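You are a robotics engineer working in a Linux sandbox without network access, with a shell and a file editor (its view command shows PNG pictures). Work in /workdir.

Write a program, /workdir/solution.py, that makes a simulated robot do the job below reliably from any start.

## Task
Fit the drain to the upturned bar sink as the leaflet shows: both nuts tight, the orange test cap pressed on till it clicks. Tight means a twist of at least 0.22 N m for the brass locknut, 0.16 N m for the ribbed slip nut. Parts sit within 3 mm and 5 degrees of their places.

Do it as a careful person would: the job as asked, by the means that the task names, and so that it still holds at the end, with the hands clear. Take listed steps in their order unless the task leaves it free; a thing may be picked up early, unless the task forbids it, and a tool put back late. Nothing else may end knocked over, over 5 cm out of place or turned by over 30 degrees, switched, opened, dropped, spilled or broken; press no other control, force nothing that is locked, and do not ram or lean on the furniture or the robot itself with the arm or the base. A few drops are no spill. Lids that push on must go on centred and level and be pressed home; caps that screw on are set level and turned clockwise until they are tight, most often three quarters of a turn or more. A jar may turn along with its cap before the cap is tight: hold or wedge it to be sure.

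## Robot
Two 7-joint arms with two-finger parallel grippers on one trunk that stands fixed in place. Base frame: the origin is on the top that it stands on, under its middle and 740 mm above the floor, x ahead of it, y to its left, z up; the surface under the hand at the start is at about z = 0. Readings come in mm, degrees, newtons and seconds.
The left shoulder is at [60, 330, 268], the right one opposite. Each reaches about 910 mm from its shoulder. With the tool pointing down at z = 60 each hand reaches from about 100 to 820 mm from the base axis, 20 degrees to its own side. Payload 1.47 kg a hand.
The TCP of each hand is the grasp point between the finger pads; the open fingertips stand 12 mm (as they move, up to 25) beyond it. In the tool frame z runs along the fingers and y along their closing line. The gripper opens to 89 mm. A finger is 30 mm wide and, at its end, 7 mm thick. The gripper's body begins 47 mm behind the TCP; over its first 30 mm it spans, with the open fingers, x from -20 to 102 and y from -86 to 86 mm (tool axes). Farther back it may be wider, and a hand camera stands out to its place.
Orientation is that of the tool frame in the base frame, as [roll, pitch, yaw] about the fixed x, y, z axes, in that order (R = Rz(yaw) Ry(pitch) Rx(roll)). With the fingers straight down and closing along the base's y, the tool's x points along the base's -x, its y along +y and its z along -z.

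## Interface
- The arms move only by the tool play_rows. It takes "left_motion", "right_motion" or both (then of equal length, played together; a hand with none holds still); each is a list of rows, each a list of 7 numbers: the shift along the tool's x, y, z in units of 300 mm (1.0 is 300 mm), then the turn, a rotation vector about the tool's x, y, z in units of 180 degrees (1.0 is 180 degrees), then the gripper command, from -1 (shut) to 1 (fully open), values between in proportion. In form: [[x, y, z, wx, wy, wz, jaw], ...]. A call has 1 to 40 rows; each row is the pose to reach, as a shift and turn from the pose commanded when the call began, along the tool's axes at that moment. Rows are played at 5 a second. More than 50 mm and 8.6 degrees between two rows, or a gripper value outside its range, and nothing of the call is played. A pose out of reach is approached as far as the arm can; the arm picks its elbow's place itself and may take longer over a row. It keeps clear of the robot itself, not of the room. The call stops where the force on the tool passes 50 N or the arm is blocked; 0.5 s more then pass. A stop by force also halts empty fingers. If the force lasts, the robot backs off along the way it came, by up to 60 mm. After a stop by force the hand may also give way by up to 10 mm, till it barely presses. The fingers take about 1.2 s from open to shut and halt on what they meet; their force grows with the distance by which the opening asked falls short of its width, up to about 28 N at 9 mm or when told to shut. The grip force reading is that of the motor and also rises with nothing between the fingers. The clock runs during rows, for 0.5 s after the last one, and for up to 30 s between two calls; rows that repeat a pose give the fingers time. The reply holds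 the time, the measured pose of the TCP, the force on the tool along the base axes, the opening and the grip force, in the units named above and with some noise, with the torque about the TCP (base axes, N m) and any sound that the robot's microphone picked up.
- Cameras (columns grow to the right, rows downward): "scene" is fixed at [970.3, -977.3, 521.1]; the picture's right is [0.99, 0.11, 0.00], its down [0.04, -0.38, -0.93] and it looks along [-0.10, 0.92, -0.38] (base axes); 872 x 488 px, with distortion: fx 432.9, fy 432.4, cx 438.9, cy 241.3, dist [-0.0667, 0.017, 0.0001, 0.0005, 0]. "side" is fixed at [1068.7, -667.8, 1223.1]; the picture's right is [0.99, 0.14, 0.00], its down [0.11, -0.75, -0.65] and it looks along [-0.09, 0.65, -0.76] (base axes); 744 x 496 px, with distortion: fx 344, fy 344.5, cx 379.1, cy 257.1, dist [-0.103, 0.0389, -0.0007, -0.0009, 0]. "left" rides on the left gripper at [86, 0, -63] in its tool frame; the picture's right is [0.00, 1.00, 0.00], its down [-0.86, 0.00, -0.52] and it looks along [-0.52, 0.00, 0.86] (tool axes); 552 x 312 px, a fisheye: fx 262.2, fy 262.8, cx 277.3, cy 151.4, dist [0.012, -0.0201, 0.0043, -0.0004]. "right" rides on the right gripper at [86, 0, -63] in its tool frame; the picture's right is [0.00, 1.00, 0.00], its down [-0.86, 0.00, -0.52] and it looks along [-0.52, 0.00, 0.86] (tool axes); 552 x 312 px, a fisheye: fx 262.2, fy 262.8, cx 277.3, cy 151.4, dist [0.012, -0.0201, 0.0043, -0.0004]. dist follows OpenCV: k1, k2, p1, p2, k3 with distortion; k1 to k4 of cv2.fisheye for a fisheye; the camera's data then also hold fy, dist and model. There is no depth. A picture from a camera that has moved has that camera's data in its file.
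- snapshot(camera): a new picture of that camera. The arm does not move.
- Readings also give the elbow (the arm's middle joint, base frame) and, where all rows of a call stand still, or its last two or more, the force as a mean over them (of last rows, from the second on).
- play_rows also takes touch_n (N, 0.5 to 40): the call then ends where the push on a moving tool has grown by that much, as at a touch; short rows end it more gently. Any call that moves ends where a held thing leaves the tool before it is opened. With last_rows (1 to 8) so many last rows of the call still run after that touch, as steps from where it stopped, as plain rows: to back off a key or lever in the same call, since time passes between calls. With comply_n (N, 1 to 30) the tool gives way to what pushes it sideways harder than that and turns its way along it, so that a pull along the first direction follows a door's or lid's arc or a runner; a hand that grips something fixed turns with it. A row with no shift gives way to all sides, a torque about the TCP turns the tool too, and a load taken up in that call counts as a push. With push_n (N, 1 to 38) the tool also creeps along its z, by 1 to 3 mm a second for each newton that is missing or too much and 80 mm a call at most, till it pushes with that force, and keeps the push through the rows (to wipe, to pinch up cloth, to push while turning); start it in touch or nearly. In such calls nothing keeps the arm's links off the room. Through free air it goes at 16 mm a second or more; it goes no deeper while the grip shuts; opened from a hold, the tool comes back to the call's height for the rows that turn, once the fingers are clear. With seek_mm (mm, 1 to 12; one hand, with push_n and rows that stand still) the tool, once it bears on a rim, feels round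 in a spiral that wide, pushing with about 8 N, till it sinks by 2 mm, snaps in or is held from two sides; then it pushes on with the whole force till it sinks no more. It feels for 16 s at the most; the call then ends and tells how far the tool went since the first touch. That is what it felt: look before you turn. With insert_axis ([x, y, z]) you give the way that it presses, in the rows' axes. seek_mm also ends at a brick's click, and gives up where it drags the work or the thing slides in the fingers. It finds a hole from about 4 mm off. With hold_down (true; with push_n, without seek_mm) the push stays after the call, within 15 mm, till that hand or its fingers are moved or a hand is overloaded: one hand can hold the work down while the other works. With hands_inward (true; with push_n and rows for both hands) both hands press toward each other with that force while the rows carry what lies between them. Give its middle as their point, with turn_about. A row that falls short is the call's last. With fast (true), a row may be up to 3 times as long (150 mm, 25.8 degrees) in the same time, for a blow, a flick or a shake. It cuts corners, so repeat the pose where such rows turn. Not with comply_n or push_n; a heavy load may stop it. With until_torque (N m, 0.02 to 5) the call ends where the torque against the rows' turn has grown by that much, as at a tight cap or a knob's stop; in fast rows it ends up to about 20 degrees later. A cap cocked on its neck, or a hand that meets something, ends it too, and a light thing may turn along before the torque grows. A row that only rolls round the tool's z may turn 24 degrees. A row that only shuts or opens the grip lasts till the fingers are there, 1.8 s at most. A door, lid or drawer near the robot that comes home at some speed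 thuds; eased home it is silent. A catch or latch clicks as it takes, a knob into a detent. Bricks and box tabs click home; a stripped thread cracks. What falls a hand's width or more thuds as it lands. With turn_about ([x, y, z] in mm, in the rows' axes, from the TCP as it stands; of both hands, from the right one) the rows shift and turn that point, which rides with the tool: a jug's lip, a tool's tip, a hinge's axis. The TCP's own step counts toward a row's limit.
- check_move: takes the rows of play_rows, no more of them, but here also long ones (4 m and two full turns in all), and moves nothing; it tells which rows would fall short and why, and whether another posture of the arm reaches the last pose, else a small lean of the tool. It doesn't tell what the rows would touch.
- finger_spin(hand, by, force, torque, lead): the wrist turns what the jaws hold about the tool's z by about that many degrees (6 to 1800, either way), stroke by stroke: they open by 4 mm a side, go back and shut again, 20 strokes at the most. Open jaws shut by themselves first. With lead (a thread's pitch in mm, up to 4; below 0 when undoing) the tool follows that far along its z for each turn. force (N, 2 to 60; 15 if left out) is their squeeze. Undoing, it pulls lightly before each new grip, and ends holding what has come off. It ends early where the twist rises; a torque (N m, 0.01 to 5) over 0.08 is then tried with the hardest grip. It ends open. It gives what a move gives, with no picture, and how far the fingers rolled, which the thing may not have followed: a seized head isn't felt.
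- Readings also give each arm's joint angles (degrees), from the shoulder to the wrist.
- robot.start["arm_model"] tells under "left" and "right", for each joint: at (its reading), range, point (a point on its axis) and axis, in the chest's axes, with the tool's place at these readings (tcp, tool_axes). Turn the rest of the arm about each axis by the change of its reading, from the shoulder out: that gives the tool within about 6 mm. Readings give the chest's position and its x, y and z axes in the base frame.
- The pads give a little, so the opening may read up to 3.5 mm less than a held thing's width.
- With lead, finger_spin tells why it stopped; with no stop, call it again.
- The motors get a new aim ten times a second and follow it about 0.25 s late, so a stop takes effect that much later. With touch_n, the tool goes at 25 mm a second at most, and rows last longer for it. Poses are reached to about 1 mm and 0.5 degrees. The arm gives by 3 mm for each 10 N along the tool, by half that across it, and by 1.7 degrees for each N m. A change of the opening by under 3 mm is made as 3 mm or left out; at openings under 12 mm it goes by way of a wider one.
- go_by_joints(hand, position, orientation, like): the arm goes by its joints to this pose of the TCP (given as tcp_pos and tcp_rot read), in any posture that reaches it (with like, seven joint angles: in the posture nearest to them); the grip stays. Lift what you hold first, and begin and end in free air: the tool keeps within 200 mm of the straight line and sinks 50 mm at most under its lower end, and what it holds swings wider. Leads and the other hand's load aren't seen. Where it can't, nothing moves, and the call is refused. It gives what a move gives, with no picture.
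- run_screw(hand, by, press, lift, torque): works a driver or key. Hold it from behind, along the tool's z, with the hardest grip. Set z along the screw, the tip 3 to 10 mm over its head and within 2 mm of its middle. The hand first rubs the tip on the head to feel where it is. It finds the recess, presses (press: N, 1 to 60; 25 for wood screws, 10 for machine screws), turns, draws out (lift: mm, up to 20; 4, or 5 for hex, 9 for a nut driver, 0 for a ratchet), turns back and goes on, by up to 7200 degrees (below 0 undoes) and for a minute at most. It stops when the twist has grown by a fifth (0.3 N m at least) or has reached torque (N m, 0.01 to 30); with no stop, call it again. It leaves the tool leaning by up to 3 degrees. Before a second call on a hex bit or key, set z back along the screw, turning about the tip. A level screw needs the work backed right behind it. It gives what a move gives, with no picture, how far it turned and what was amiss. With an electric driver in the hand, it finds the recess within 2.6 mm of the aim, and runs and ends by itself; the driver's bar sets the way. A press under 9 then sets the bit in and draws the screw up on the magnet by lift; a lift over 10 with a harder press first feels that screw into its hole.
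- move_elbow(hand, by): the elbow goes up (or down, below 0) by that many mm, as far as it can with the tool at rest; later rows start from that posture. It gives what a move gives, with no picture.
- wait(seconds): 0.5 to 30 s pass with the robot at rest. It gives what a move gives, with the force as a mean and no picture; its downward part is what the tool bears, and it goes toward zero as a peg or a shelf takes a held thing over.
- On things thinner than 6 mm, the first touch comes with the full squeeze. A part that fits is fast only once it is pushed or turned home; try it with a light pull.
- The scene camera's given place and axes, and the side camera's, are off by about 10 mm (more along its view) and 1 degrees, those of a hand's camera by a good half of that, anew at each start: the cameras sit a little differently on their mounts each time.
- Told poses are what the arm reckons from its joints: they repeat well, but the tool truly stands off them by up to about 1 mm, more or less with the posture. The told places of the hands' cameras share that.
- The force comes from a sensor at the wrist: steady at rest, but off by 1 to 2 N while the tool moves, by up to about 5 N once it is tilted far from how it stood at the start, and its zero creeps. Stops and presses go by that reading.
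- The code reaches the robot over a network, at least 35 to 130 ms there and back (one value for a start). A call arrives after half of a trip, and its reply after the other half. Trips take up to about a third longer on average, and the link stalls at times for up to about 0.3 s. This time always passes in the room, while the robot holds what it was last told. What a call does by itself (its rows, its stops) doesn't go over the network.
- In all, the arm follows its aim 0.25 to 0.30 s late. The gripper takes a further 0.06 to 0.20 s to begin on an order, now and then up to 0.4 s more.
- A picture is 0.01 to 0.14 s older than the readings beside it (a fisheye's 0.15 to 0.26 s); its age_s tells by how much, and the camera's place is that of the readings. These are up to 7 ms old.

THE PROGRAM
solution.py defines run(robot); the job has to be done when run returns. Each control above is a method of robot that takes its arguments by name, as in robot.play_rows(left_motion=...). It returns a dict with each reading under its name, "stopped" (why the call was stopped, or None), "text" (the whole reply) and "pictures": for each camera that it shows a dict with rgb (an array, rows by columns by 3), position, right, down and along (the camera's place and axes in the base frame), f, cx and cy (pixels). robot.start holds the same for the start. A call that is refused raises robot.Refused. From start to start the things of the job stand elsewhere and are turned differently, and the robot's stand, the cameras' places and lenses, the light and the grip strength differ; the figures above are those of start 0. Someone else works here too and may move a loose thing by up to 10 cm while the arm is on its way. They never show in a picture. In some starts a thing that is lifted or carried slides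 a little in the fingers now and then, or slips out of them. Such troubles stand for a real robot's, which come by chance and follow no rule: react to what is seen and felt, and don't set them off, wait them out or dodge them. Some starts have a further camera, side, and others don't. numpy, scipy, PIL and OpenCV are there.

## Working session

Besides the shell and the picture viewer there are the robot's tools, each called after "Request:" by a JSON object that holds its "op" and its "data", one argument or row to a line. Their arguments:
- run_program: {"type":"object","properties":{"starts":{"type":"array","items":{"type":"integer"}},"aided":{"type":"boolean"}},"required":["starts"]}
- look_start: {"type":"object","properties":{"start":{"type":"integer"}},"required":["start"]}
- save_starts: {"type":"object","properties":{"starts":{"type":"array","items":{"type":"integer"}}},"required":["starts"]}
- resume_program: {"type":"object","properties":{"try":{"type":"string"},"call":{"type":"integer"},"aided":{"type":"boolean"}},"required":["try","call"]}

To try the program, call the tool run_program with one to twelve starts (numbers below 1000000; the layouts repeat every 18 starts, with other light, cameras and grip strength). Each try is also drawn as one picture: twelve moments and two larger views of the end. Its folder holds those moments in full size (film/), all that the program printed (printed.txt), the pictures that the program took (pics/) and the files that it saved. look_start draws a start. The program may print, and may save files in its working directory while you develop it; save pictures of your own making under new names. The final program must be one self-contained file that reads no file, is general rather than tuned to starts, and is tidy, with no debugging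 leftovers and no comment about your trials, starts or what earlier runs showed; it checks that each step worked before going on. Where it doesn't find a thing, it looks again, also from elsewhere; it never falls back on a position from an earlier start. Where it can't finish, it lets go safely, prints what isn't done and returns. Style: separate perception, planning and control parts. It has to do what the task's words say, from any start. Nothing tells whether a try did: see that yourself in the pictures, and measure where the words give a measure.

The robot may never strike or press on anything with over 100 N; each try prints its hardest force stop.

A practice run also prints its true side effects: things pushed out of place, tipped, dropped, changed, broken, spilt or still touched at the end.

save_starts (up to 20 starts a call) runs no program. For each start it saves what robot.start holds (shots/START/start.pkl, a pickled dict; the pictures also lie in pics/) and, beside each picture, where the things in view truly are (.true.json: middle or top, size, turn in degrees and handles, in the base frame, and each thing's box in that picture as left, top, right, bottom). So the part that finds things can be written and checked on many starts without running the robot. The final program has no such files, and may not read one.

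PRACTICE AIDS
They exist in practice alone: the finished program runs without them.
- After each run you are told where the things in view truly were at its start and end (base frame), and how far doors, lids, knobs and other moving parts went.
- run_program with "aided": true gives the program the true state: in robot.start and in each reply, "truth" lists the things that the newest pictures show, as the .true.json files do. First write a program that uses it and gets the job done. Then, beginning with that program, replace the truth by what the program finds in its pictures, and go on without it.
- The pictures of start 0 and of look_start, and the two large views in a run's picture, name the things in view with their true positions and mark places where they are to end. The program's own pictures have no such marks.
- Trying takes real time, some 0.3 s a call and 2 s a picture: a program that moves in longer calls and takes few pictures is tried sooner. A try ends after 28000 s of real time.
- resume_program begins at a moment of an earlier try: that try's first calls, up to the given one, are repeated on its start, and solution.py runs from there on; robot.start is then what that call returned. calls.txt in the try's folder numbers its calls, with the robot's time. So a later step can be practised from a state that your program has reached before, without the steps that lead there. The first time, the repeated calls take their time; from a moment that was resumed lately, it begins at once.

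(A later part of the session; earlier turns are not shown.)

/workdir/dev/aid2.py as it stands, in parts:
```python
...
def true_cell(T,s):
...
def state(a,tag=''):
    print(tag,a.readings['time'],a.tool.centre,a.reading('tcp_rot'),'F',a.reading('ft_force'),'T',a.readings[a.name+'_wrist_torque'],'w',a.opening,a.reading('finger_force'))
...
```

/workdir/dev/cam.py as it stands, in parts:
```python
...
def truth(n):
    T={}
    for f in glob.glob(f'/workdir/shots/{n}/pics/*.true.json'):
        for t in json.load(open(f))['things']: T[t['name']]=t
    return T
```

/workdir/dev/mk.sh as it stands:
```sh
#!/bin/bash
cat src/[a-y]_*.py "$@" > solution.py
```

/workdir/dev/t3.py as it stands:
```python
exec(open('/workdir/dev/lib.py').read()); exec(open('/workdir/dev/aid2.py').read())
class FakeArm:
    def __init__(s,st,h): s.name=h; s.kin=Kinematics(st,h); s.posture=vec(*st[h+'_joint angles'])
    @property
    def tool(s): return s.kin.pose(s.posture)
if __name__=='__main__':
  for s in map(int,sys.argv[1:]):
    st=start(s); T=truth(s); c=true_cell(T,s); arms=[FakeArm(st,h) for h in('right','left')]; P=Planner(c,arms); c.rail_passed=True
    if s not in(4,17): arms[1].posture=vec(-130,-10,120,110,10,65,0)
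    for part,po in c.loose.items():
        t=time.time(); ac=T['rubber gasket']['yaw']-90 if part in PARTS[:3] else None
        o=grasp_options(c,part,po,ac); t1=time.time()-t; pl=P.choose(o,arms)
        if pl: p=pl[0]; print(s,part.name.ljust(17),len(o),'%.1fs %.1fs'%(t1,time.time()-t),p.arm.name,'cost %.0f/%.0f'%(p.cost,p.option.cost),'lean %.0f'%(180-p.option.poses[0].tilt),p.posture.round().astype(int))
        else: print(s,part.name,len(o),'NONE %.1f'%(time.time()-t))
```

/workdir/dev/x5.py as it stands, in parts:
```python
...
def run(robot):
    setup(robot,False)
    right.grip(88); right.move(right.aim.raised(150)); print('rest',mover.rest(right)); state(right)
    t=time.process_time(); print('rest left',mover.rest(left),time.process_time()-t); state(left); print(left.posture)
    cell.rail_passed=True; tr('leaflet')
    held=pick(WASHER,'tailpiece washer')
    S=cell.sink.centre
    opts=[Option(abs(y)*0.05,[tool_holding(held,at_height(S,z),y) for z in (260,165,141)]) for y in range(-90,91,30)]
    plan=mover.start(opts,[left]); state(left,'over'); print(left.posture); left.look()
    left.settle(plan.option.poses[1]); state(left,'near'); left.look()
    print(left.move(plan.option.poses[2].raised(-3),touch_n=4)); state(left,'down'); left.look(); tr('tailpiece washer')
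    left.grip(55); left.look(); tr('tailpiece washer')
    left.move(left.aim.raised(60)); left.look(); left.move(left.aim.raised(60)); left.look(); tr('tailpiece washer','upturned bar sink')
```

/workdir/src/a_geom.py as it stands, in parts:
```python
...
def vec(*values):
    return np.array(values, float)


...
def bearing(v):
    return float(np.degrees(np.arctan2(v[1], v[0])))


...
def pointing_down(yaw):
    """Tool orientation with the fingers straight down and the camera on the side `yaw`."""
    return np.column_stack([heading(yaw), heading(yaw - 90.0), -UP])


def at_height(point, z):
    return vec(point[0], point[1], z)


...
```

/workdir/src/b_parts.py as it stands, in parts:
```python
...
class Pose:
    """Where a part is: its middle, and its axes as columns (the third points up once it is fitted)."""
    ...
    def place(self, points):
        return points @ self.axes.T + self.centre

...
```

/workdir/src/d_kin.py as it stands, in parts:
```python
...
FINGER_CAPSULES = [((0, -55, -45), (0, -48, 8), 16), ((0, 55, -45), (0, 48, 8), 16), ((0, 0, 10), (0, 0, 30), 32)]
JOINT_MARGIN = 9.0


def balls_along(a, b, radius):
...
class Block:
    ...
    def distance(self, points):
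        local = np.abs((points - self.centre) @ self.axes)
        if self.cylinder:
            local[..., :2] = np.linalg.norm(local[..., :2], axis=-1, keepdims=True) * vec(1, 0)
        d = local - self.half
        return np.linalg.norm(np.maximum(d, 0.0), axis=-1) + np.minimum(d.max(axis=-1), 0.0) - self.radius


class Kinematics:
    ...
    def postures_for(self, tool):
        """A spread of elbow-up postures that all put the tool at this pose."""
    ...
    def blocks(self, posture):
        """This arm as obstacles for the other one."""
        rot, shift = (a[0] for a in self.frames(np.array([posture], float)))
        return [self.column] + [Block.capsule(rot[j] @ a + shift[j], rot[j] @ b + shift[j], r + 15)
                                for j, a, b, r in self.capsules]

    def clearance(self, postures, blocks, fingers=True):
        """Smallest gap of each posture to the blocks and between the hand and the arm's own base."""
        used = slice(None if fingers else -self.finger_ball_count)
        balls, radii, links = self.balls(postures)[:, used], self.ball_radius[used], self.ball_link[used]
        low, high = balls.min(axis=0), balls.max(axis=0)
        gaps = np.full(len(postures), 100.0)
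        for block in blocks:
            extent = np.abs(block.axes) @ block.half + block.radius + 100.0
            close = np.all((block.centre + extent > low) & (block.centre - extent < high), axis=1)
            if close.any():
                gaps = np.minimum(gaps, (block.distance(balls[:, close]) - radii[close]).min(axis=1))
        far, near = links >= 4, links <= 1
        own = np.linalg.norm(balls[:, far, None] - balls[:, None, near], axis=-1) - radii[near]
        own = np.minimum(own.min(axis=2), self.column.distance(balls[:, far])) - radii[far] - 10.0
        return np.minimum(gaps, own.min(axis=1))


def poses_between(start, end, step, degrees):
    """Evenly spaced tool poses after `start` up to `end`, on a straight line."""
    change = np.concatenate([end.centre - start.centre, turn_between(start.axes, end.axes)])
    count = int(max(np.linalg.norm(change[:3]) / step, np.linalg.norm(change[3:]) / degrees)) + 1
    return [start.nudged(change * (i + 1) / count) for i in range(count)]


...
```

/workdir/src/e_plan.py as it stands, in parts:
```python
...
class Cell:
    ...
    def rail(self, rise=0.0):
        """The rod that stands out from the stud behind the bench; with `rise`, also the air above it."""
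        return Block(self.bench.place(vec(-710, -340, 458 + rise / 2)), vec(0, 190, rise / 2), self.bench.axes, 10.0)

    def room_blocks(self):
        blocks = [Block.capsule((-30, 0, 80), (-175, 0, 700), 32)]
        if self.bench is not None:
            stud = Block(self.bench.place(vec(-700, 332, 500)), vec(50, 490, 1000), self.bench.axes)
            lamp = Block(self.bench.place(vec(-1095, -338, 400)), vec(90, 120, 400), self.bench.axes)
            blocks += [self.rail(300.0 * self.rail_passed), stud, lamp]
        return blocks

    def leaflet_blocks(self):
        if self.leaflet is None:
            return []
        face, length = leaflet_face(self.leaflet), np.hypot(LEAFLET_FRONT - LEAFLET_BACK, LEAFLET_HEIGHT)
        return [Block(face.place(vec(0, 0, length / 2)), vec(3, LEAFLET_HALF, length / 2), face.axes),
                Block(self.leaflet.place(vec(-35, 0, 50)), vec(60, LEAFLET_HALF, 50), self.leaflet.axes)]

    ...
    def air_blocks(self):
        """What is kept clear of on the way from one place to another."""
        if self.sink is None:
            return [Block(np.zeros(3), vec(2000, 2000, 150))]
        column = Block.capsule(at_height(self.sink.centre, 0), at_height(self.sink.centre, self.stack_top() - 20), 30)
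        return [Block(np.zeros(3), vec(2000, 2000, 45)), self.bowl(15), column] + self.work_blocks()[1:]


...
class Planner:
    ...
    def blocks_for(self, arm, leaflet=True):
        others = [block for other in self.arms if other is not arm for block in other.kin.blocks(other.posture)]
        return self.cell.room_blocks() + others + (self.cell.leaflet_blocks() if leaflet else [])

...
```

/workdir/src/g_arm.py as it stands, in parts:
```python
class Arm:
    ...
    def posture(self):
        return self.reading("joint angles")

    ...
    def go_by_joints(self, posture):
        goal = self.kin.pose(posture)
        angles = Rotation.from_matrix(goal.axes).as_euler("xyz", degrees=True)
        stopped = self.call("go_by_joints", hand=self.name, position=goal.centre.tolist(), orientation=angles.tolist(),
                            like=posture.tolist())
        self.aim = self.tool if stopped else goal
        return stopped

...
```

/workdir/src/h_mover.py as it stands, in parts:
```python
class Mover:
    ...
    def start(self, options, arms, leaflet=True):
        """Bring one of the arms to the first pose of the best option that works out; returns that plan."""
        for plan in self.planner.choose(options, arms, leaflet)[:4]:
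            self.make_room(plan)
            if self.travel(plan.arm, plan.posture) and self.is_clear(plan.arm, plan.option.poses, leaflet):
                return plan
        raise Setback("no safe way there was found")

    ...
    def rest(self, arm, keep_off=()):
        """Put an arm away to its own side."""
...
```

```bash
cd /workdir && python - <<'E'
exec(open('/workdir/dev/t3.py').read().split("if __name__")[0])
for s in range(18):
    st=start(s); T=truth(s); c=true_cell(T,s); L=FakeArm(st,'left'); R=FakeArm(st,'right')
    q=L.posture[None]
    print(s,L.posture.round().astype(int),L.tool.centre.round(),'rail %.0f'%L.kin.clearance(q,[c.rail()])[0],'leaf %.0f'%L.kin.clearance(q,c.leaflet_blocks())[0],'R',R.posture.round().astype(int),R.tool.centre.round(),'leaf',c.leaflet.centre[:2],round(bearing(c.leaflet.axes[:,0])),'sink',c.sink.centre[:2],'side' in st['pictures'])
E
grep -n "go_by" runs/006_start0/calls.txt | head -30; head -40 runs/006_start0/printed.txt; cat dev/x1.py dev/t2.py
```

```text
0 [  19  -47   11  141    8   86 -154] [263. 183. 308.] rail 35 leaf 63 R [  37   -8    4  109    0   79 -139] [390. -43. 331.] leaf [199. -36.] 0 sink [492.  37.] True
1 [  20  -46   10  136    7   90 -154] [262. 184. 337.] rail 32 leaf 24 R [  43  -16    5  109    1   87 -132] [318. -36. 377.] leaf [190.  51.] -2 sink [479.   4.] True
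2 [  21  -40   -2  122   -1   98 -160] [301. 251. 406.] rail 11 leaf 34 R [  33   12   10   90   -2   79 -137] [462.  28. 306.] leaf [197.  28.] 0 sink [493. 123.] True
3 [  17  -40    3  131    2   89 -161] [316. 232. 350.] rail 11 leaf 32 R [  53  -18  -15  111   -4   87 -141] [ 375. -110.  375.] leaf [179. -22.] 5 sink [497.  12.] True
4 [  71  -38  -28  116  -17   98 -134] [336. 202. 404.] rail 94 leaf 44 R [  75  -41  -51  114  -31   94 -150] [ 434. -330.  357.] leaf [281. 324.] -44 sink [420.  36.] True
5 [  4 -40   4 152   3  76   0] [296. 292. 216.] rail 19 leaf 8 R [  40  -12   -1  118    0   74 -141] [385. -72. 299.] leaf [192.  26.] -1 sink [512.  29.] True
6 [  20  -48   10  142    7   87 -154] [258. 190. 311.] rail 39 leaf 41 R [  28    5    9   99   -1   76 -142] [462. -25. 300.] leaf [187. -16.] 1 sink [479.  42.] True
7 [-88 -42  25 134  16  85 110] [240. 562. 318.] rail 7 leaf 100 R [  38  -11    1  116    0   75 -141] [387. -65. 307.] leaf [212. -58.] -6 sink [516.   9.] True
8 [  17  -40    1  122    0   98 -162] [304. 247. 406.] rail 11 leaf 59 R [  38   -4    4   92    0   91 -138] [392. -27. 404.] leaf [215. -10.] 0 sink [498.  78.] True
9 [-40 -50  32 120  25 104 168] [316. 232. 396.] rail 11 leaf 39 R [  43  -13   -4  117   -1   76 -141] [384. -76. 310.] leaf [197. -42.] -3 sink [497.  30.] True
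10 [  20  -40   10  125    7   94 -151] [273. 167. 382.] rail 11 leaf 45 R [  57  -21  -19  118   -7   82 -140] [ 373. -119.  341.] leaf [170. -30.] -3 sink [476.  30.] True
11 [  21  -41   -1  128   -1   93 -160] [308. 242. 371.] rail 12 leaf 56 R [  54  -18  -16  122   -5   75 -140] [ 378. -103.  301.] leaf [193.  -4.] -5 sink [491.  17.] True
12 [  13  -39    4  124    3   95 -163] [313. 236. 386.] rail 11 leaf 4 R [  37   -8    4  112    1   76 -139] [389. -42. 308.] leaf [182.  42.] 1 sink [514.  72.] True
13 [  12  -38    4  121    3   98 -164] [310. 240. 405.] rail 10 leaf 18 R [  44  -13   -5  109   -1   84 -141] [383. -80. 361.] leaf [194.  67.] -2 sink [498.   9.] True
14 [  28  -47    4  139    3   88 -149] [258. 191. 326.] rail 26 leaf 27 R [  46  -14   -7  117   -2   77 -141] [382. -81. 317.] leaf [175.  33.] -3 sink [481. 107.] True
15 [  21  -47    8  133    6   93 -153] [256. 192. 356.] rail 33 leaf 29 R [   4    6   26   98   -2   77 -150] [504. -90. 305.] leaf [181. -12.] 6 sink [472.  13.] True
16 [  32  -44   -9  140   -6   84 -154] [306. 244. 306.] rail 10 leaf 55 R [  42  -16    5  107    1   90 -133] [318. -42. 392.] leaf [200.  -9.] 6 sink [490.  89.] True
17 [  54  -32  -19  124  -10   86 -142] [347. 180. 352.] rail 92 leaf 55 R [ 112  -46  -74   89  -45  102 -148] [ 550. -331.  357.] leaf [277. 303.] -41 sink [438.  35.] True
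1:1 2.1 s go_by_joints
2:2 22.9 s go_by_joints
3:3 24.7 s go_by_joints
4:4 26.3 s go_by_joints
5:5 27.6 s go_by_joints
6:6 28.8 s go_by_joints
7:7 30.3 s go_by_joints
8:8 32.5 s go_by_joints
11:11 34.4 s go_by_joints
19:19 48.5 s go_by_joints
27:27 61.1 s go_by_joints
28:28 63.5 s go_by_joints
29:29 67.6 s go_by_joints
30:30 69.6 s go_by_joints
travel right [450, -250, 300] clear 35.72835434050553 margin 25 1
  goq [ 24.4 -16.  -11.2 121.3  -3.2  74.5 -75.5] err [-2.1  0.1  1.7  0.   0.7 -0.1 -0.8] 2.1
travel left [520, 380, 280] clear 5.169209128071415 margin 8 4
  goq [ -11.2  -54.7    5.9  129.     7.4   78.5 -116.3] err [-0.1 -0.2  0.1  0.1  0.  -0.1 -0. ] 22.9
  goq [-41.6 -62.7   0.9 117.    6.7  71.5 -78.9] err [ 2.6  0.1 -0.6 -0.1 -2.  -0.1  1.7] 24.7
  goq [-72.1 -70.6  -4.2 105.1   6.1  64.4 -41.6] err [ 2.2 -0.3  0.4  0.2 -2.5 -0.2  2. ] 26.3
  goq [-85.4 -69.9  -4.8 102.5   2.1  64.  -22.9] err [ 2.  -0.   0.3 -0.2 -2.2  0.2  1.8] 27.6
  goq [-105.   -66.7   15.5  102.4   -0.8   62.   -16. ] err [ 0.3  0.2  0.1 -0.  -0.4  0.2  0. ] 28.8
  goq [-97.9 -41.9  46.1 106.7   8.2  68.  -18.1] err [ 3.   1.8 -0.8  0.4 -3.2 -0.4  2.7] 30.3
  goq [-91.1 -17.3  76.6 111.1  17.5  73.8 -20.1] err [ 2.8  3.  -1.4  0.  -3.  -0.6  2.2] 32.5
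travel left [474.0, 485.0, 200] clear 17.834315541304406 margin 25 1
  goq [-102.8  -18.2   77.2  124.9   20.4   60.9  -36.4] err [ 2.8  3.4 -2.   0.  -3.7 -0.8  2.6] 34.4
[-130.3  -39.   109.2  131.    52.7   48.1   32.5]
[-157.   -37.4  121.3  119.2   56.2   71.5   21.4]
   stopped: stopped in row 12 (left hand): the arm was blocked (upper arm on something outside); the commanded pose is now the measured one
   text: ['the left upper arm leant on something, up to 43 N', 'hardest press of base, trunk or arm so far: 43 N', 'stops so far: 1', 'stopped in row 12 (left hand): the arm was blocked (upper arm on something outside); the commanded pose is now the measured one']
travel left [633.0, 443.0, 200] clear 57.1996933000642 margin 25 1
   text: ['hardest press of base, trunk or arm so far: 43 N', 'stops so far: 1']
  goq [-155.5  -30.4  134.4   90.1   22.8   69.1  -25.4] err [ 3.2 -2.  -4.8 -0.3  3.2  1.1 -1.7] 48.5
   text: ['hardest press of base, trunk or arm so far: 43 N', 'stops so far: 1']
   text: ['hardest press of base, trunk or arm so far: 43 N', 'stops so far: 1']
[-147.   -52.4  123.8   96.7   50.    59.2   49.3]
   text: ['hardest press of base, trunk or arm so far: 43 N', 'stops so far: 1']
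[-166.5  -52.1  133.6   87.    59.9   77.9   39.4]
   text: ['hardest press of base, trunk or arm so far: 43 N', 'stops so far: 1']
travel left [472.0, 310.0, 200] clear -16.33060865907509 margin 25 3
   text: ['hardest press of base, trunk or arm so far: 43 N', 'stops so far: 1']
  goq [-129.9   -8.9  119.5  107.3    6.    65.9   -5.7] err [ 5.6 -1.7 -6.5 -0.1  2.3  0.2 -1.5] 61.1
   stopped: stopped (left hand): the arm was blocked; the commanded pose is now the measured one
   text: ['the left upper arm leant on something, up to 74 N', 'hardest press of base, trunk or arm so far: 74 N', 'stops so far: 2', 'stopped (left hand): the arm was blocked; the commanded pose is now the measured one']
  goq [-108.8   15.4  111.3  124.5  -15.3   61.6   16.8] err [ -4.9 -15.8  -2.9  -8.7  14.7   1.7 -13.5] 63.5
   stopped: stopped (left hand): the arm was blocked (upper arm on something outside); the commanded pose is now the measured one
   text: ['the left upper arm leant on something, up to 93 N', 'hardest press of base, trunk or arm so far: 93 N', 'stops so far: 3', 'stopped (left hand): the arm was blocked (upper arm on something outside); the commanded pose is now the measured one']
  goq [-107.8   17.4  111.8  125.7  -17.5   61.8   18.3] err [ -1.4 -19.8  -7.2  -8.7  18.9   0.4 -15.8] 67.6
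   stopped: stopped (left hand): the arm was blocked; the commanded pose is now the measured one
   text: ['the left upper arm leant on something, up to 43 N', 'hardest press of base, trunk or arm so far: 93 N', 'stops so far: 4', 'stopped (left hand): the arm was blocked; the commanded pose is now the measured one']
  goq [-104.8   24.7  113.5  130.4  -25.6   62.5   23.3] err [ -0.7 -27.4 -11.2 -11.1  28.   -0.7 -21.7] 69.6
   text: ['hardest press of base, trunk or arm so far: 93 N', 'stops so far: 4']
   text: ['hardest press of base, trunk or arm so far: 93 N', 'stops so far: 4']
[-105.4    3.3  108.2  138.5   -4.7   42.5   96.7]
def run(robot):
    b=Bot(robot); T=b.T; B=aided_world(T)
    b.travel('right',[450,-250,300],pointing_down(90),B)
    b.travel('left',[520,380,280],pointing_down(0),B)
    b.snap('left'); b.snap('scene')
    for n in ('tailpiece washer','ribbed slip nut','flanged tailpiece'):
        p=T[n]['centre']; z=45 if 'flanged' not in n else 115
        b.travel('left',[p[0],p[1],200],pointing_down(0),B,[([p[0],p[1],z],pointing_down(0)),([p[0],p[1],z],pointing_down(90))])
        for yaw in (0,90):
            r=b.move('left',[p[0],p[1],z],pointing_down(yaw)); b.snap('left')
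        print(b.q('left'))
        R=pointing_down(90)@turn((0,-25,0))
        r=b.move('left',np.array([p[0],p[1],z])+pointing_down(90)@[0,0,0],R); b.snap('left')
        print(b.q('left'))
        b.move('left',[p[0],p[1],200],pointing_down(0))
import sys,time; sys.path.insert(0,'dev')
from cam import start,truth
exec(open('src/a_geom.py').read()); exec(open('src/d_kin.py').read())
np.set_printoptions(precision=0,suppress=True,linewidth=200)
DY={0:0,1:-8,2:52,3:0,4:0,5:-18,6:-8,7:22,8:-10,9:22,10:12,11:-18,12:72,13:42,14:52,15:-18,16:47}
def world(s,shift=0):
    T=truth(s); L=T['leaflet']; c=vec(*L['centre']); u=heading(L['yaw']); f=heading(L['yaw']-90); c=c-u*shift
    top=at_height(c-f*83,265); bot=at_height(c+f*96,0); n=unit(top-bot)
    B=[Block((top+bot)/2,vec(210,np.linalg.norm(top-bot)/2,3),np.column_stack([u,n,np.cross(u,n)])),Block(at_height(c-f*35,50),vec(210,60,50),np.column_stack([u,f,UP]))]
    S=T['upturned bar sink']; B+=[Block(at_height(S['centre'],50),vec(115,115,50),turn(UP,S['yaw'])),Block.capsule(at_height(S['centre'],100),at_height(S['centre'],215),25)]
    B+=[Block(vec(300,0,-50),vec(2000,2000,50)),Block.capsule((-30,0,80),(-175,0,700),32)]
    if s in (4,17): o,a=(vec(572,732,0),-42) if s==4 else (vec(588,712,0),-47)
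    else: o,a=vec(68,668+DY[s],0),0
    R=turn(UP,a); P=lambda x,y,z:o+R@vec(x-68,y-668,z)
    B+=[Block.capsule(P(0,140,458),P(0,510,458),10),Block(P(10,1000,500),vec(50,490,1000),R),Block(P(-385,330,400),vec(90,120,400),R)]
    return B
if __name__=='__main__':
  for s in range(18):
    d=start(s); K={h:Kinematics(d,h) for h in ('left','right')}; q={h:vec(*d[h+'_joint angles']) for h in K}
    B=world(s)
    print(s,'start clearance',[[int(K[h].clearance(q[h][None],[b])[0]) for b in (B[0],B[5],B[6],B[7])] for h in K])
    T=truth(s)
    for n,t in T.items():
        if n in('leaflet','pipe board','ring board'): continue
        out=[]
        for h in K:
            best=(-99,None)
            for yaw in (0,90,-90,180):
                p=at_height(t['centre'],170 if 'sink' in n else max(25,t['foot_top_z'][1]))
                Q=K[h].postures_for(p,pointing_down(yaw))
                if len(Q):
                    c=K[h].clearance(Q,B[:2]+B[5:]); i=np.argmax(np.minimum(c,40)-0.1*np.abs(Q[:,4]))
                    if c[i]>best[0]: best=(int(c[i]),Q[i][:5])
            out.append(f'{h} {best[0]:3d} {str(best[1]):30s}')
        print('    ',n.ljust(18),*out)
```

```bash
cd /workdir && python - <<'E'
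import re
s=open('src/d_kin.py').read()
old=s[s.index("    def clearance(self"):s.index("def poses_between")]
new='''    def gaps(self, postures, blocks, fingers=True):
        """For each posture, its gap to the arm's own base and to each of the blocks."""
        used = slice(None if fingers else -self.finger_ball_count)
        balls, radii, links = self.balls(postures)[:, used], self.ball_radius[used], self.ball_link[used]
        low, high = balls.min(axis=0), balls.max(axis=0)
        gaps = np.full((len(postures), len(blocks) + 1), 100.0)
        for i, block in enumerate(blocks):
            extent = np.abs(block.axes) @ block.half + block.radius + 100.0
            close = np.all((block.centre + extent > low) & (block.centre - extent < high), axis=1)
            if close.any():
                gaps[:, i] = (block.distance(balls[:, close]) - radii[close]).min(axis=1)
        far, near = links >= 4, links <= 1
        squares = np.sum(balls ** 2, axis=2)
        own = np.sqrt(squares[:, far, None] + squares[:, None, near] - 2 * balls[:, far] @ np.swapaxes(balls[:, near], 1, 2))
        own = np.minimum((own - radii[near]).min(axis=2), self.column.distance(balls[:, far])) - radii[far] - 10.0
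        gaps[:, -1] = own.min(axis=1)
        return np.minimum(gaps, 100.0)

    def clearance(self, postures, blocks, fingers=True):
        return self.gaps(postures, blocks, fingers).min(axis=1)


'''
s=s.replace(old,new)
s+='''

def evenly_spaced(route, count):
    lengths = np.concatenate([[0], np.cumsum(np.linalg.norm(np.diff(route, axis=0) * JOINT_SWEEP, axis=1) + 1e-6)])
    return np.column_stack([np.interp(np.linspace(0, lengths[-1], count), lengths, joint) for joint in np.transpose(route)])


def widen(kin, route, blocks, count=33, rounds=120):
    """The route, pushed away from the blocks like an elastic band."""
    route = evenly_spaced(route, count)
    smoothing = np.linalg.inv(np.eye(count - 2) * 5 - 2 * np.eye(count - 2, k=1) - 2 * np.eye(count - 2, k=-1))
    for pace in np.linspace(2.0, 0.2, rounds):
        probes = route[1:-1, None] + np.vstack([np.zeros(7), 0.3 * np.eye(7)])
        gaps = kin.gaps(probes.reshape(-1, 7), blocks).reshape(count - 2, 8, -1)
        urge = np.exp(-np.maximum(gaps[:, :1], 5.0) / 9.0)
        push = np.sum((gaps[:, 1:] - gaps[:, :1]) / 0.3 * urge, axis=2) + 0.02 * np.diff(route, 2, axis=0)
        step = smoothing @ push / JOINT_SWEEP
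        route[1:-1] = np.clip(route[1:-1] + pace * step / max(np.abs(step).max(), 0.2), *kin.limits.T)
        route = evenly_spaced(route, count)
    return route
'''
s=s.replace("JOINT_MARGIN = 9.0\n","JOINT_MARGIN = 9.0\nJOINT_SWEEP = vec(1, 1, 0.8, 0.8, 0.4, 0.4, 0.2)\n")
open('src/d_kin.py','w').write(s)
E
cat > dev/t4.py <<'E'
exec(open('/workdir/dev/t3.py').read().split("if __name__")[0])
for s in map(int,sys.argv[1:]):
    st=start(s); T=truth(s); c=true_cell(T,s); L=FakeArm(st,'left'); R=FakeArm(st,'right'); k=L.kin
    wall=k.clearance(L.posture[None],[c.rail(300)])[0]
    if wall>0: print(s,'not hooked',wall); continue
    q=L.posture; via=np.array([q,[min(q[0],0),-58,0,120,0,70,q[6]*0.8],[-72,-70,0,103,0,64,q[6]*0.4],[-105,-67,15,102,0,62,q[6]*0.2],[-110,-40,70,105,10,62,0],[-125,-22,120,105,15,60,0]])
    home=c.leaflet
    for sh in range(0,150,10):
        c.leaflet=Pose(home.place(vec(0,-sh,0)),home.axes)
        if k.clearance(evenly_spaced(via,80),c.leaflet_blocks()).min()>12: break
    B=c.room_blocks()+c.leaflet_blocks()+c.air_blocks()[:3]
    g0=k.gaps(evenly_spaced(via,150),B).min(0)
    t=time.time(); r=widen(k,via,B); G=k.gaps(evenly_spaced(r[::2],150)[10:],B)
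    print(s,'shift',sh,'before',g0.round().astype(int),'after',G.min(0).round().astype(int),'%.1fs'%(time.time()-t))
    if s==0: print(r[::2].round().astype(int)); print(k.clearance(r[::2],B))
E
python dev/t4.py $(seq 0 17)
```

```text
0 shift 10 before [ 20   8  29 100  20 100 100 100 100 100] after [ 23  22  76 100  18 100 100 100 100 100] 1.4s
[[  19  -47   11  141    8   86 -154]
 [   8  -52    9  134    7   82 -140]
 [  -4  -56    6  127    5   78 -127]
 [ -17  -60    5  121    4   74 -114]
 [ -30  -63    5  116    3   71 -101]
 [ -44  -66    6  113    3   69  -89]
 [ -57  -70    8  111    2   67  -78]
 [ -71  -72   11  110    3   66  -70]
 [ -84  -75   14  106    3   65  -62]
 [ -96  -72   21  105    4   64  -53]
 [-106  -64   30  104    5   63  -45]
 [-110  -55   43  104    6   63  -36]
 [-112  -48   58  104    8   62  -28]
 [-115  -41   74  104   10   61  -20]
 [-119  -35   89  105   11   61  -13]
 [-122  -29  105  105   13   60   -6]
 [-125  -22  120  105   15   60    0]]
[29.7 56.5 45.9 41.3 40.8 33.7 19.8 19.3 26.6 22.4 35.3 55.5 72.5 67.  61.8 55.1 45.9]
1 shift 100 before [ 20   0  20 100  19 100 100 100 100 100] after [ 21  20  66 100  17 100 100 100 100 100] 1.4s
2 shift 70 before [ 20  11  70 100  16 100 100 100 100 100] after [ 50  30 100 100  20 100 100 100 100 100] 1.3s
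3 shift 20 before [ 20   8  25 100  18 100 100 100 100 100] after [ 24  18  54 100  16 100 100 100 100 100] 1.4s
4 shift 140 before [ 20  12 -41 100 -47 100 100 100 100 100] after [ 64  59 -52  31 -47 100 100 100 100 100] 1.4s
5 shift 70 before [ 20  -9   1 100  16 100 100 100 100 100] after [ 19  16  79 100  12 100 100 100 100 100] 1.2s
6 shift 30 before [ 20   0  21 100  18 100 100 100 100 100] after [ 21  18  65 100  16 100 100 100 100 100] 1.4s
7 shift 0 before [ 20 -11 -68 100  35 100 100 100 100 100] after [100  28  56 100  55 100 100 100 100 100] 1.0s
8 shift 30 before [ 20  -1  13 100  20 100 100 100 100 100] after [ 20  21  53 100  16 100 100 100 100 100] 1.3s
9 shift 0 before [ 20  11   8 100  17 100 100 100 100 100] after [ 34  26  95 100  16 100 100 100 100 100] 1.2s
10 shift 20 before [ 20  11  37 100  17 100 100 100 100 100] after [ 28  22  75 100  16 100 100 100 100 100] 1.3s
11 shift 40 before [ 20  -8  -6 100  16 100 100 100 100 100] after [ 19  17  40 100  12 100 100 100 100 100] 1.3s
12 shift 90 before [ 20  11  83 100  19 100 100 100 100 100] after [ 59  35 100 100  25 100 100 100 100 100] 1.2s
13 shift 110 before [ 20  10  61 100  15 100 100 100 100 100] after [ 43  27 100 100  18 100 100 100 100 100] 1.2s
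14 shift 80 before [ 20  26  45 100  14 100 100 100 100 100] after [ 49  28 100 100  19 100 100 100 100 100] 1.3s
15 shift 30 before [ 20  -9   7 100  19 100 100 100 100 100] after [ 18  14  44 100  12 100 100 100 100 100] 1.4s
16 shift 30 before [ 20  10  20 100  19 100 100 100 100 100] after [ 46  31  55 100  21 100 100 100 100 100] 1.2s
17 not hooked 2.128112859741975
```

```bash
cd /workdir && python - <<'E'
s=open('dev/x5.py').read()
s=s.replace("""    t=time.process_time(); print('rest left',mover.rest(left),time.process_time()-t); state(left); print(left.posture)
""","""    q=left.posture; via=np.array([q,[min(q[0],0),-58,0,120,0,70,q[6]*0.8],[-72,-70,0,103,0,64,q[6]*0.4],[-105,-67,15,102,0,62,q[6]*0.2],[-110,-40,70,105,10,62,0],[-125,-22,120,105,15,60,0]])
    B=planner.blocks_for(left)+cell.air_blocks()
    for w in widen(left.kin,via,B)[2::2]:
        print(left.go_by_joints(w),w,left.posture-w,left.kin.clearance(left.posture[None],B),left.readings['time'])
""")
open('dev/x5.py','w').write(s)
E
dev/mk.sh dev/aid2.py dev/x5.py
```

```text
(no output)
```

Request:
{"op": "resume_program", "data": {
  "try": "014_start0",
  "call": 63,
  "aided": true
}}

```text
start 0: the program crashed; ended at 232 s after 43 calls; force stops 0; side effects: drain seal is still touched; picture: runs/017_start0/film.png
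truly, at the start (base frame, mm): upturned bar sink middle [492.0, 37.0, 70.0], turned -74.0 degrees; rubber gasket middle [609.0, -223.0, 23.0], turned 101.0 degrees; friction ring middle [544.0, -308.0, 22.0], turned 101.0 degrees; tailpiece washer middle [474.0, 485.0, 6.0], turned 35.0 degrees; flanged tailpiece middle [472.0, 310.0, 47.0], turned 163.0 degrees; brass locknut middle [452.0, -255.0, 27.0], turned 101.0 degrees; ribbed slip nut middle [633.0, 443.0, 9.0], turned -54.0 degrees; test cap middle [346.0, 393.0, 10.0], turned -162.0 degrees; leaflet middle [199.0, -36.0, 133.0], turned 90.0 degrees; pipe board middle [490.0, 360.0, 15.0], turned 90.0 degrees; ring board middle [537.0, -273.0, 11.0], turned 101.0 degrees
truly, at the end (base frame, mm): upturned bar sink middle [491.0, 35.0, 70.0], turned -74.0 degrees; rubber gasket middle [492.0, 35.0, 102.0], turned 61.0 degrees; friction ring middle [491.0, 36.0, 105.0], turned 60.0 degrees; tailpiece washer middle [475.0, 485.0, 167.0], turned 35.0 degrees; flanged tailpiece middle [472.0, 310.0, 47.0], turned 163.0 degrees; brass locknut middle [491.0, 35.0, 111.0], turned 76.0 degrees; ribbed slip nut middle [633.0, 443.0, 9.0], turned -54.0 degrees; test cap middle [346.0, 393.0, 10.0], turned -162.0 degrees; pipe board middle [490.0, 360.0, 15.0], turned 90.0 degrees; ring board middle [537.0, -273.0, 11.0], turned 101.0 degrees
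.] 196.8
None [-44.2 -64.3   4.8 111.8   2.7  68.  -86.2] [ 1.6  0.  -0.2  0.2 -1.4 -0.2  1.3] [26.6] 197.9
None [-57.9 -68.5   6.1 110.4   2.6  66.5 -76.6] [ 0.5  0.1  0.1 -0.1 -0.5  0.1  0.5] [13.4] 199.1
None [-72.  -71.5   8.1 109.8   2.7  65.9 -70.5] [ 0.4  0.1  0.  -0.1 -0.4  0.1  0.4] [11.8] 200.2
None [-86.1 -73.8  10.  107.6   3.   65.1 -63.1] [ 3.9  0.8  0.7 -0.1 -4.4  0.1  3. ] [19.7] 201.3
None [-98.6 -70.2  16.8 105.4   3.6  64.3 -54.3] [ 3.2  1.1  0.5 -0.2 -3.9  0.1  2.9] [13.9] 202.4
None [-107.4  -62.2   26.8  104.8    4.6   63.5  -45.9] [ 3.5  1.4  0.1  0.1 -4.2 -0.1  2.9] [24.] 204.3
None [-110.9  -54.1   41.   104.3    6.    62.7  -36.9] [ 2.8  1.8 -0.1 -0.  -3.5  0.2  2.3] [55.7] 205.4
None [-112.9  -47.4   56.8  104.3    7.7   62.1  -28.5] [ 2.9  2.9  0.1  0.1 -4.9 -0.2  3.4] [61.9] 206.6
None [-115.4  -41.1   72.8  104.5    9.5   61.5  -20.7] [ 1.3  2.4  0.5  0.  -3.5 -0.2  2.5] [62.3] 207.8
None [-118.5  -35.    88.7  104.7   11.3   61.   -13.5] [ 0.1 -0.5 -0.4  0.1  0.5  0.  -0.5] [62.8] 209.8
None [-121.9  -28.8  104.5  104.8   13.2   60.5   -6.6] [ 0.6 -1.  -1.1 -0.1  1.1  0.4 -0.7] [56.3] 210.9
None [-125.  -22.  120.  105.   15.   60.    0.] [ 2.9 -1.8 -3.8 -0.1  2.7  0.6 -1.8] [46.5] 212.1
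   truth leaflet [199.0, -36.0, 133.0] 90.0 0
above 214.0 [472.6 486.3 141.5] [179.8   0.1  30.2] F [-0.4  0.   0.3] T [0.0, -0.05, 0.01] w 88.8 0.0
[-117.2  -15.4   94.2  130.    20.3   50.7   -5.9]
near 218.9 [473.9 484.7  76.5] [179.8   0.2  30.1] F [0.1 0.1 0. ] T [-0.02, 0.0, 0.0] w 52.9 0.1
None
down 222.9 [473.9 485.   26.2] [179.8   0.1  30.1] F [-0.5  0.3 -0.2] T [-0.03, -0.06, 0.0] w 52.9 0.0
shut 226.1 [473.8 484.9  26.4] [179.8   0.1  30.1] F [-0.4  0.2  0.1] T [-0.04, -0.06, 0.01] w 37.5 27.5
   truth tailpiece washer [474.0, 485.0, 6.0] 35.0 0
held [ 0.3 -0.1 20.4]
lift 228.8 [473.4 484.8  86.6] [179.8   0.1  30.1] F [-0.5 -0.1  0. ] T [0.01, -0.06, 0.01] w 37.5 27.3
   truth tailpiece washer [474.0, 485.0, 66.0] 35.0 0
Traceback (most recent call last):
  File "solution.py", line 1045, in run
    plan=mover.start(opts,[left]); state(left,'over'); print(left.posture); left.look()
  File "solution.py", line 920, in start
    raise Setback("no safe way there was found")
<run_path>.Setback: no safe way there was found
```

```bash
cd /workdir && cat > /tmp/t.py <<'E'
exec(open('/workdir/dev/t3.py').read().split("if __name__")[0])
s=0
st=start(s); T=truth(s); c=true_cell(T,s); c.rail_passed=True; L=FakeArm(st,'left'); R=FakeArm(st,'right'); k=L.kin
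B=c.room_blocks()+c.leaflet_blocks()
for z in (280,230,160):
  tool=Pose(at_height(c.sink.centre,z),pointing_down(0))
  Q=k.postures_for(tool); G=k.gaps(Q,B)
  print(z)
  for q,g in zip(Q,G):
    if g[1]>-10: print(q.round().astype(int),g.round().astype(int))
E
python /tmp/t.py; head -30 runs/017_start0/printed.txt | cut -c1-150
```

```text
280
[-166   -9 -159   98   -3   74   37] [100  33  52 100 100 100 100]
[-164   -9 -160   98   -3   74   36] [100  33  53 100 100 100 100]
[-133   -9  166   98    2   74   32] [100  25  90 100 100 100 100]
[-121   -9  153   98    4   74   31] [100  21 100 100 100 100 100]
[-115  -10  147   98    6   74   30] [100  19 100 100 100 100 100]
[-103  -12  133   98    9   74   28] [100  14 100 100 100 100 100]
[-108  -11  138   98    8   74   29] [100  16 100 100 100 100 100]
[-96 -14 124  98  12  75  25] [100   9 100 100 100 100 100]
[-101  -13  130   98   10   74   27] [100  12 100 100 100 100 100]
[-89 -18 115  97  17  76  22] [100   3 100 100 100 100 100]
[-90 -17 115  97  16  75  22] [100   4 100 100 100 100 100]
[-91 -16 118  98  15  75  23] [100   5 100 100 100 100 100]
[-82 -27 102  97  27  79  15] [100  -7 100 100  84 100 100]
[-84 -23 106  97  22  77  18] [100  -4 100 100  91 100 100]
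[-86 -20 110  97  19  76  20] [100   0 100 100  97 100 100]
[-25  20  70  97 -19  76  48] [100  61 100 100  33 100 100]
[-28  23  74  97 -22  77  50] [100  67 100 100  34 100 100]
[-20  16  61  98 -14  75  44] [100  51 100 100  32 100 100]
[-23  18  66  97 -17  76  46] [100  57 100 100  32 100 100]
[-24  19  67  97 -18  76  47] [100  58 100 100  32 100 100]
[-17  15  57  98 -13  75  43] [100  48 100 100  32 100 100]
[-5 11 43 98 -8 74 40] [100  40 100 100  37 100 100]
[-10  13  49  98 -10  74  41] [100  43 100 100  34 100 100]
[ 2 10 35 98 -6 74 39] [100  37 100 100  43 100 100]
[-1 11 39 98 -7 74 39] [100  39 100 100  40 100 100]
[14  9 21 98 -3 74 37] [100  33 100 100  57 100 100]
[12  9 25 98 -4 74 37] [100  34 100 100  53 100 100]
[29  9  5 98 -1 73 35] [100  29 100 100  77 100 100]
[ 45   9 -12  98   2  74  33] [100  25 100 100 100 100 100]
[ 47   9 -14  98   2  74  33] [100  25 100 100 100 100 100]
[ 59   9 -27  98   4  74  31] [100  21 100 100 100 100 100]
[ 65  10 -34  98   6  74  30] [100  19 100 100 100 100 100]
[ 61  10 -29  98   5  74  31] [100  20 100 100 100 100 100]
[ 72  11 -42  98   8  74  29] [100  16 100 100 100 100 100]
[ 77  12 -47  98   9  74  28] [100  14 100 100 100 100 100]
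[ 84  14 -56  98  12  75  25] [100   9 100 100 100 100 100]
[ 89  16 -62  98  15  75  23] [100   5 100 100 100 100 100]
[ 94  20 -70  97  19  76  20] [100   0 100 100 100 100 100]
[ 91  18 -65  97  17  76  22] [100   3 100 100 100 100 100]
[ 96  23 -74  97  22  77  18] [100  -4 100 100 100 100 100]
[ 95  21 -72  97  21  77  19] [100  -2 100 100 100 100 100]
[ 98  27 -79  97  27  79  15] [100  -7 100 100 100 100 100]
[ 154  -21 -109   97  -20   76   48] [100  62  43 100 100 100 100]
[ 152  -23 -106   97  -22   77   50] [100  64  42 100 100 100 100]
[ 163  -15 -123   98  -13   75   43] [100  48  45 100 100 100 100]
[ 160  -16 -119   98  -14   75   44] [100  51  44 100 100 100 100]
230
[-166  -11 -159  104   -4   66   37] [100  37  52 100 100 100 100]
[-164  -10 -161  104   -4   66   37] [100  36  53 100 100 100 100]
[-133  -10  166  104    3   66   32] [100  28  89 100 100 100 100]
[-117  -11  149  104    6   66   30] [100  22 100 100 100 100 100]
[-122  -11  154  104    5   66   30] [100  24 100 100 100 100 100]
[-109  -13  140  104    9   66   28] [100  18 100 100 100 100 100]
[-115  -12  146  104    7   66   29] [100  21 100 100 100 100 100]
[-103  -14  133  104   11   66   26] [100  15 100 100 100 100 100]
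[-96 -16 125 104  15  67  24] [100  10 100 100 100 100 100]
[-88 -22 113 104  21  69  19] [100   1 100 100  97 100 100]
[-93 -18 121 104  16  68  22] [100   7 100 100 100 100 100]
[-83 -28 105 103  28  71  14] [100  -6 100 100  85 100 100]
[-87 -22 112 104  22  69  18] [100   0 100 100  95 100 100]
[-26  23  70 104 -23  70  51] [100  69 100 100  33 100 100]
[-19  18  59 104 -16  68  46] [100  56 100 100  32 100 100]
[-21  19  63 104 -19  68  47] [100  60 100 100  32 100 100]
[-24  21  67 104 -21  69  49] [100  65 100 100  33 100 100]
[-16  17  56 104 -15  67  45] [100  54 100 100  32 100 100]
[ -7  14  45 104 -10  66  42] [100  47 100 100  36 100 100]
[ -9  14  48 104 -11  67  42] [100  48 100 100  34 100 100]
[ -1  12  38 104  -8  66  40] [100  43 100 100  40 100 100]
[ -2  13  40 104  -9  66  40] [100  44 100 100  39 100 100]
[ 16  10  19 104  -4  66  37] [100  36 100 100  59 100 100]
[ 14  11  21 104  -4  66  37] [100  37 100 100  57 100 100]
[ 11  11  25 104  -5  66  38] [100  38 100 100  53 100 100]
[ 29  10   5 105  -1  66  35] [100  33 100 100  77 100 100]
[ 45  10 -12 105   2  66  32] [100  28 100 100 100 100 100]
[ 47  10 -14 105   3  66  32] [100  28 100 100 100 100 100]
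[ 58  11 -26 104   5  66  30] [100  24 100 100 100 100 100]
[ 65  12 -34 104   7  66  29] [100  21 100 100 100 100 100]
[ 61  11 -29 104   6  66  30] [100  23 100 100 100 100 100]
[ 71  13 -40 104   9  66  28] [100  18 100 100 100 100 100]
[ 76  14 -47 104  11  66  26] [100  15 100 100 100 100 100]
[ 84  16 -55 104  15  67  24] [100  10 100 100 100 100 100]
[ 87  18 -59 104  16  68  22] [100   7 100 100 100 100 100]
[ 93  22 -68 104  22  69  18] [100   0 100 100 100 100 100]
[ 90  20 -64 104  19  68  20] [100   4 100 100 100 100 100]
[ 95  24 -71 104  25  70  17] [100  -3 100 100 100 100 100]
[ 97  28 -75 103  28  71  14] [100  -6 100 100 100 100 100]
[ 154  -23 -110  104  -23   70   51] [100  66  41 100 100 100 100]
[ 159  -19 -117  104  -19   68   47] [100  60  43 100 100 100 100]
[ 164  -17 -124  104  -15   67   45] [100  54  44 100 100 100 100]
[ 166  -16 -126  104  -14   67   44] [100  52  44 100 100 100 100]
160
[-165  -15 -159  111   -6   55   39] [100  49  52 100 100 100 100]
[-163  -15 -161  111   -6   55   38] [100  48  54 100 100 100 100]
[-132  -14  165  111    4   55   31] [100  36  90 100 100 100 100]
[-123  -15  155  111    8   55   29] [100  32 100 100 100 100 100]
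[-120  -16  152  111    9   55   28] [100  31 100 100 100 100 100]
[-111  -17  142  111   13   56   25] [100  25 100 100 100 100 100]
[-113  -17  144  111   12   56   26] [100  26 100 100 100 100 100]
[-104  -19  135  111   16   57   23] [100  20 100 100 100 100 100]
[-107  -18  138  111   15   56   24] [100  22 100 100 100 100 100]
[-95 -24 123 110  23  59  18] [100  11 100 100 100 100 100]
[-101  -21  130  111   19   57   21] [100  17 100 100 100 100 100]
[-89 -29 115 110  30  61  13] [100   4 100 100  90 100 100]
[-92 -25 120 110  25  59  16] [100   8 100 100  98 100 100]
[-94 -24 122 110  24  59  17] [100  10 100 100 100 100 100]
[-18  24  58 110 -24  59  51] [100  74 100 100  32 100 100]
[-21  26  62 110 -27  60  53] [100  79 100 100  32 100 100]
[-17  24  57 110 -23  59  51] [100  74 100 100  32 100 100]
[ -7  19  45 111 -16  57  45] [100  63 100 100  35 100 100]
[-10  20  49 111 -18  57  47] [100  66 100 100  34 100 100]
[ -1  17  38 111 -13  56  43] [100  58 100 100  40 100 100]
[ 10  15  26 111  -8  55  40] [100  51 100 100  51 100 100]
[  4  16  33 111 -10  56  42] [100  55 100 100  45 100 100]
[ 15  15  21 111  -6  55  39] [100  49 100 100  57 100 100]
[ 29  14   6 111  -2  55  35] [100  43 100 100  75 100 100]
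[ 45  14 -12 111   4  55  32] [100  37 100 100  99 100 100]
[ 48  14 -15 111   4  55  31] [100  36 100 100 100 100 100]
[ 57  15 -25 111   8  55  29] [100  32 100 100 100 100 100]
[ 61  16 -29 111   9  55  28] [100  30 100 100 100 100 100]
[ 67  17 -36 111  12  56  26] [100  26 100 100 100 100 100]
[ 73  18 -42 111  15  56  24] [100  22 100 100 100 100 100]
[ 79  21 -50 111  19  57  21] [100  17 100 100 100 100 100]
[ 76  19 -45 111  16  57  23] [100  20 100 100 100 100 100]
[ 85  24 -57 110  23  59  18] [100  11 100 100 100 100 100]
[ 88  25 -60 110  25  59  16] [100   8 100 100 100 100 100]
[ 159  -26 -118  110  -27   60   53] [100  73  40 100 100 100 100]
[ 163  -24 -123  110  -23   59   51] [100  73  41 100 100 100 100]
[ 162  -24 -122  110  -24   59   51] [100  73  41 100 100 100 100]
[ 165  -22 -125  110  -22   58   49] [100  71  42 100 100 100 100]
rest True
 190.3 [ 475.4 -569.9  300.1] [-179.8    0.2  -29.9] F [-0.5 -0.5  0.3] T [0.06, -0.09, 0.0] w 87.9 0.0
None [   8.2  -52.3    8.3  133.3    6.5   81.4 -139.4] [ 0.2 -0.1 -0.   0.  -0.2 -0.1  0.4] [49.5] 193.1
None [  -4.   -56.2    5.9  126.     5.1   77.3 -125.3] [ 1.2  0.2 -0.5 -0.2 -0.7  0.2  0.8] [38.5] 194.3
None [ -17.   -59.1    4.4  120.1    4.    73.8 -111.7] [ 0.1  0.2 -0.  -0.2 -0.1  0.   0.1] [32.] 195.6
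None [-30.5 -61.4   4.  115.2   3.2  70.6 -98.5] [ 0.2 -0.1  0.1 -0.1 -0.2  0.   0.4] [32.] 196.8
None [-44.2 -64.3   4.8 111.8   2.7  68.  -86.2] [ 1.6  0.  -0.2  0.2 -1.4 -0.2  1.3] [26.6] 197.9
None [-57.9 -68.5   6.1 110.4   2.6  66.5 -76.6] [ 0.5  0.1  0.1 -0.1 -0.5  0.1  0.5] [13.4] 199.1
None [-72.  -71.5   8.1 109.8   2.7  65.9 -70.5] [ 0.4  0.1  0.  -0.1 -0.4  0.1  0.4] [11.8] 200.2
None [-86.1 -73.8  10.  107.6   3.   65.1 -63.1] [ 3.9  0.8  0.7 -0.1 -4.4  0.1  3. ] [19.7] 201.3
None [-98.6 -70.2  16.8 105.4   3.6  64.3 -54.3] [ 3.2  1.1  0.5 -0.2 -3.9  0.1  2.9] [13.9] 202.4
None [-107.4  -62.2   26.8  104.8    4.6   63.5  -45.9] [ 3.5  1.4  0.1  0.1 -4.2 -0.1  2.9] [24.] 204.3
None [-110.9  -54.1   41.   104.3    6.    62.7  -36.9] [ 2.8  1.8 -0.1 -0.  -3.5  0.2  2.3] [55.7] 205.4
None [-112.9  -47.4   56.8  104.3    7.7   62.1  -28.5] [ 2.9  2.9  0.1  0.1 -4.9 -0.2  3.4] [61.9] 206.6
None [-115.4  -41.1   72.8  104.5    9.5   61.5  -20.7] [ 1.3  2.4  0.5  0.  -3.5 -0.2  2.5] [62.3] 207.8
None [-118.5  -35.    88.7  104.7   11.3   61.   -13.5] [ 0.1 -0.5 -0.4  0.1  0.5  0.  -0.5] [62.8] 209.8
None [-121.9  -28.8  104.5  104.8   13.2   60.5   -6.6] [ 0.6 -1.  -1.1 -0.1  1.1  0.4 -0.7] [56.3] 210.9
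None [-125.  -22.  120.  105.   15.   60.    0.] [ 2.9 -1.8 -3.8 -0.1  2.7  0.6 -1.8] [46.5] 212.1
   truth leaflet [199.0, -36.0, 133.0] 90.0 0
above 214.0 [472.6 486.3 141.5] [179.8   0.1  30.2] F [-0.4  0.   0.3] T [0.0, -0.05, 0.01] w 88.8 0.0
[-117.2  -15.4   94.2  130.    20.3   50.7   -5.9]
near 218.9 [473.9 484.7  76.5] [179.8   0.2  30.1] F [0.1 0.1 0. ] T [-0.02, 0.0, 0.0] w 52.9 0.1
None
down 222.9 [473.9 485.   26.2] [179.8   0.1  30.1] F [-0.5  0.3 -0.2] T [-0.03, -0.06, 0.0] w 52.9 0.0
shut 226.1 [473.8 484.9  26.4] [179.8   0.1  30.1] F [-0.4  0.2  0.1] T [-0.04, -0.06, 0.01] w 37.5 27.5
   truth tailpiece washer [474.0, 485.0, 6.0] 35.0 0
held [ 0.3 -0.1 20.4]
lift 228.8 [473.4 484.8  86.6] [179.8   0.1  30.1] F [-0.5 -0.1  0. ] T [0.01, -0.06, 0.01] w 37.5 27.3
   truth tailpiece washer [474.0, 485.0, 66.0] 35.0 0
Traceback (most recent call last):
```

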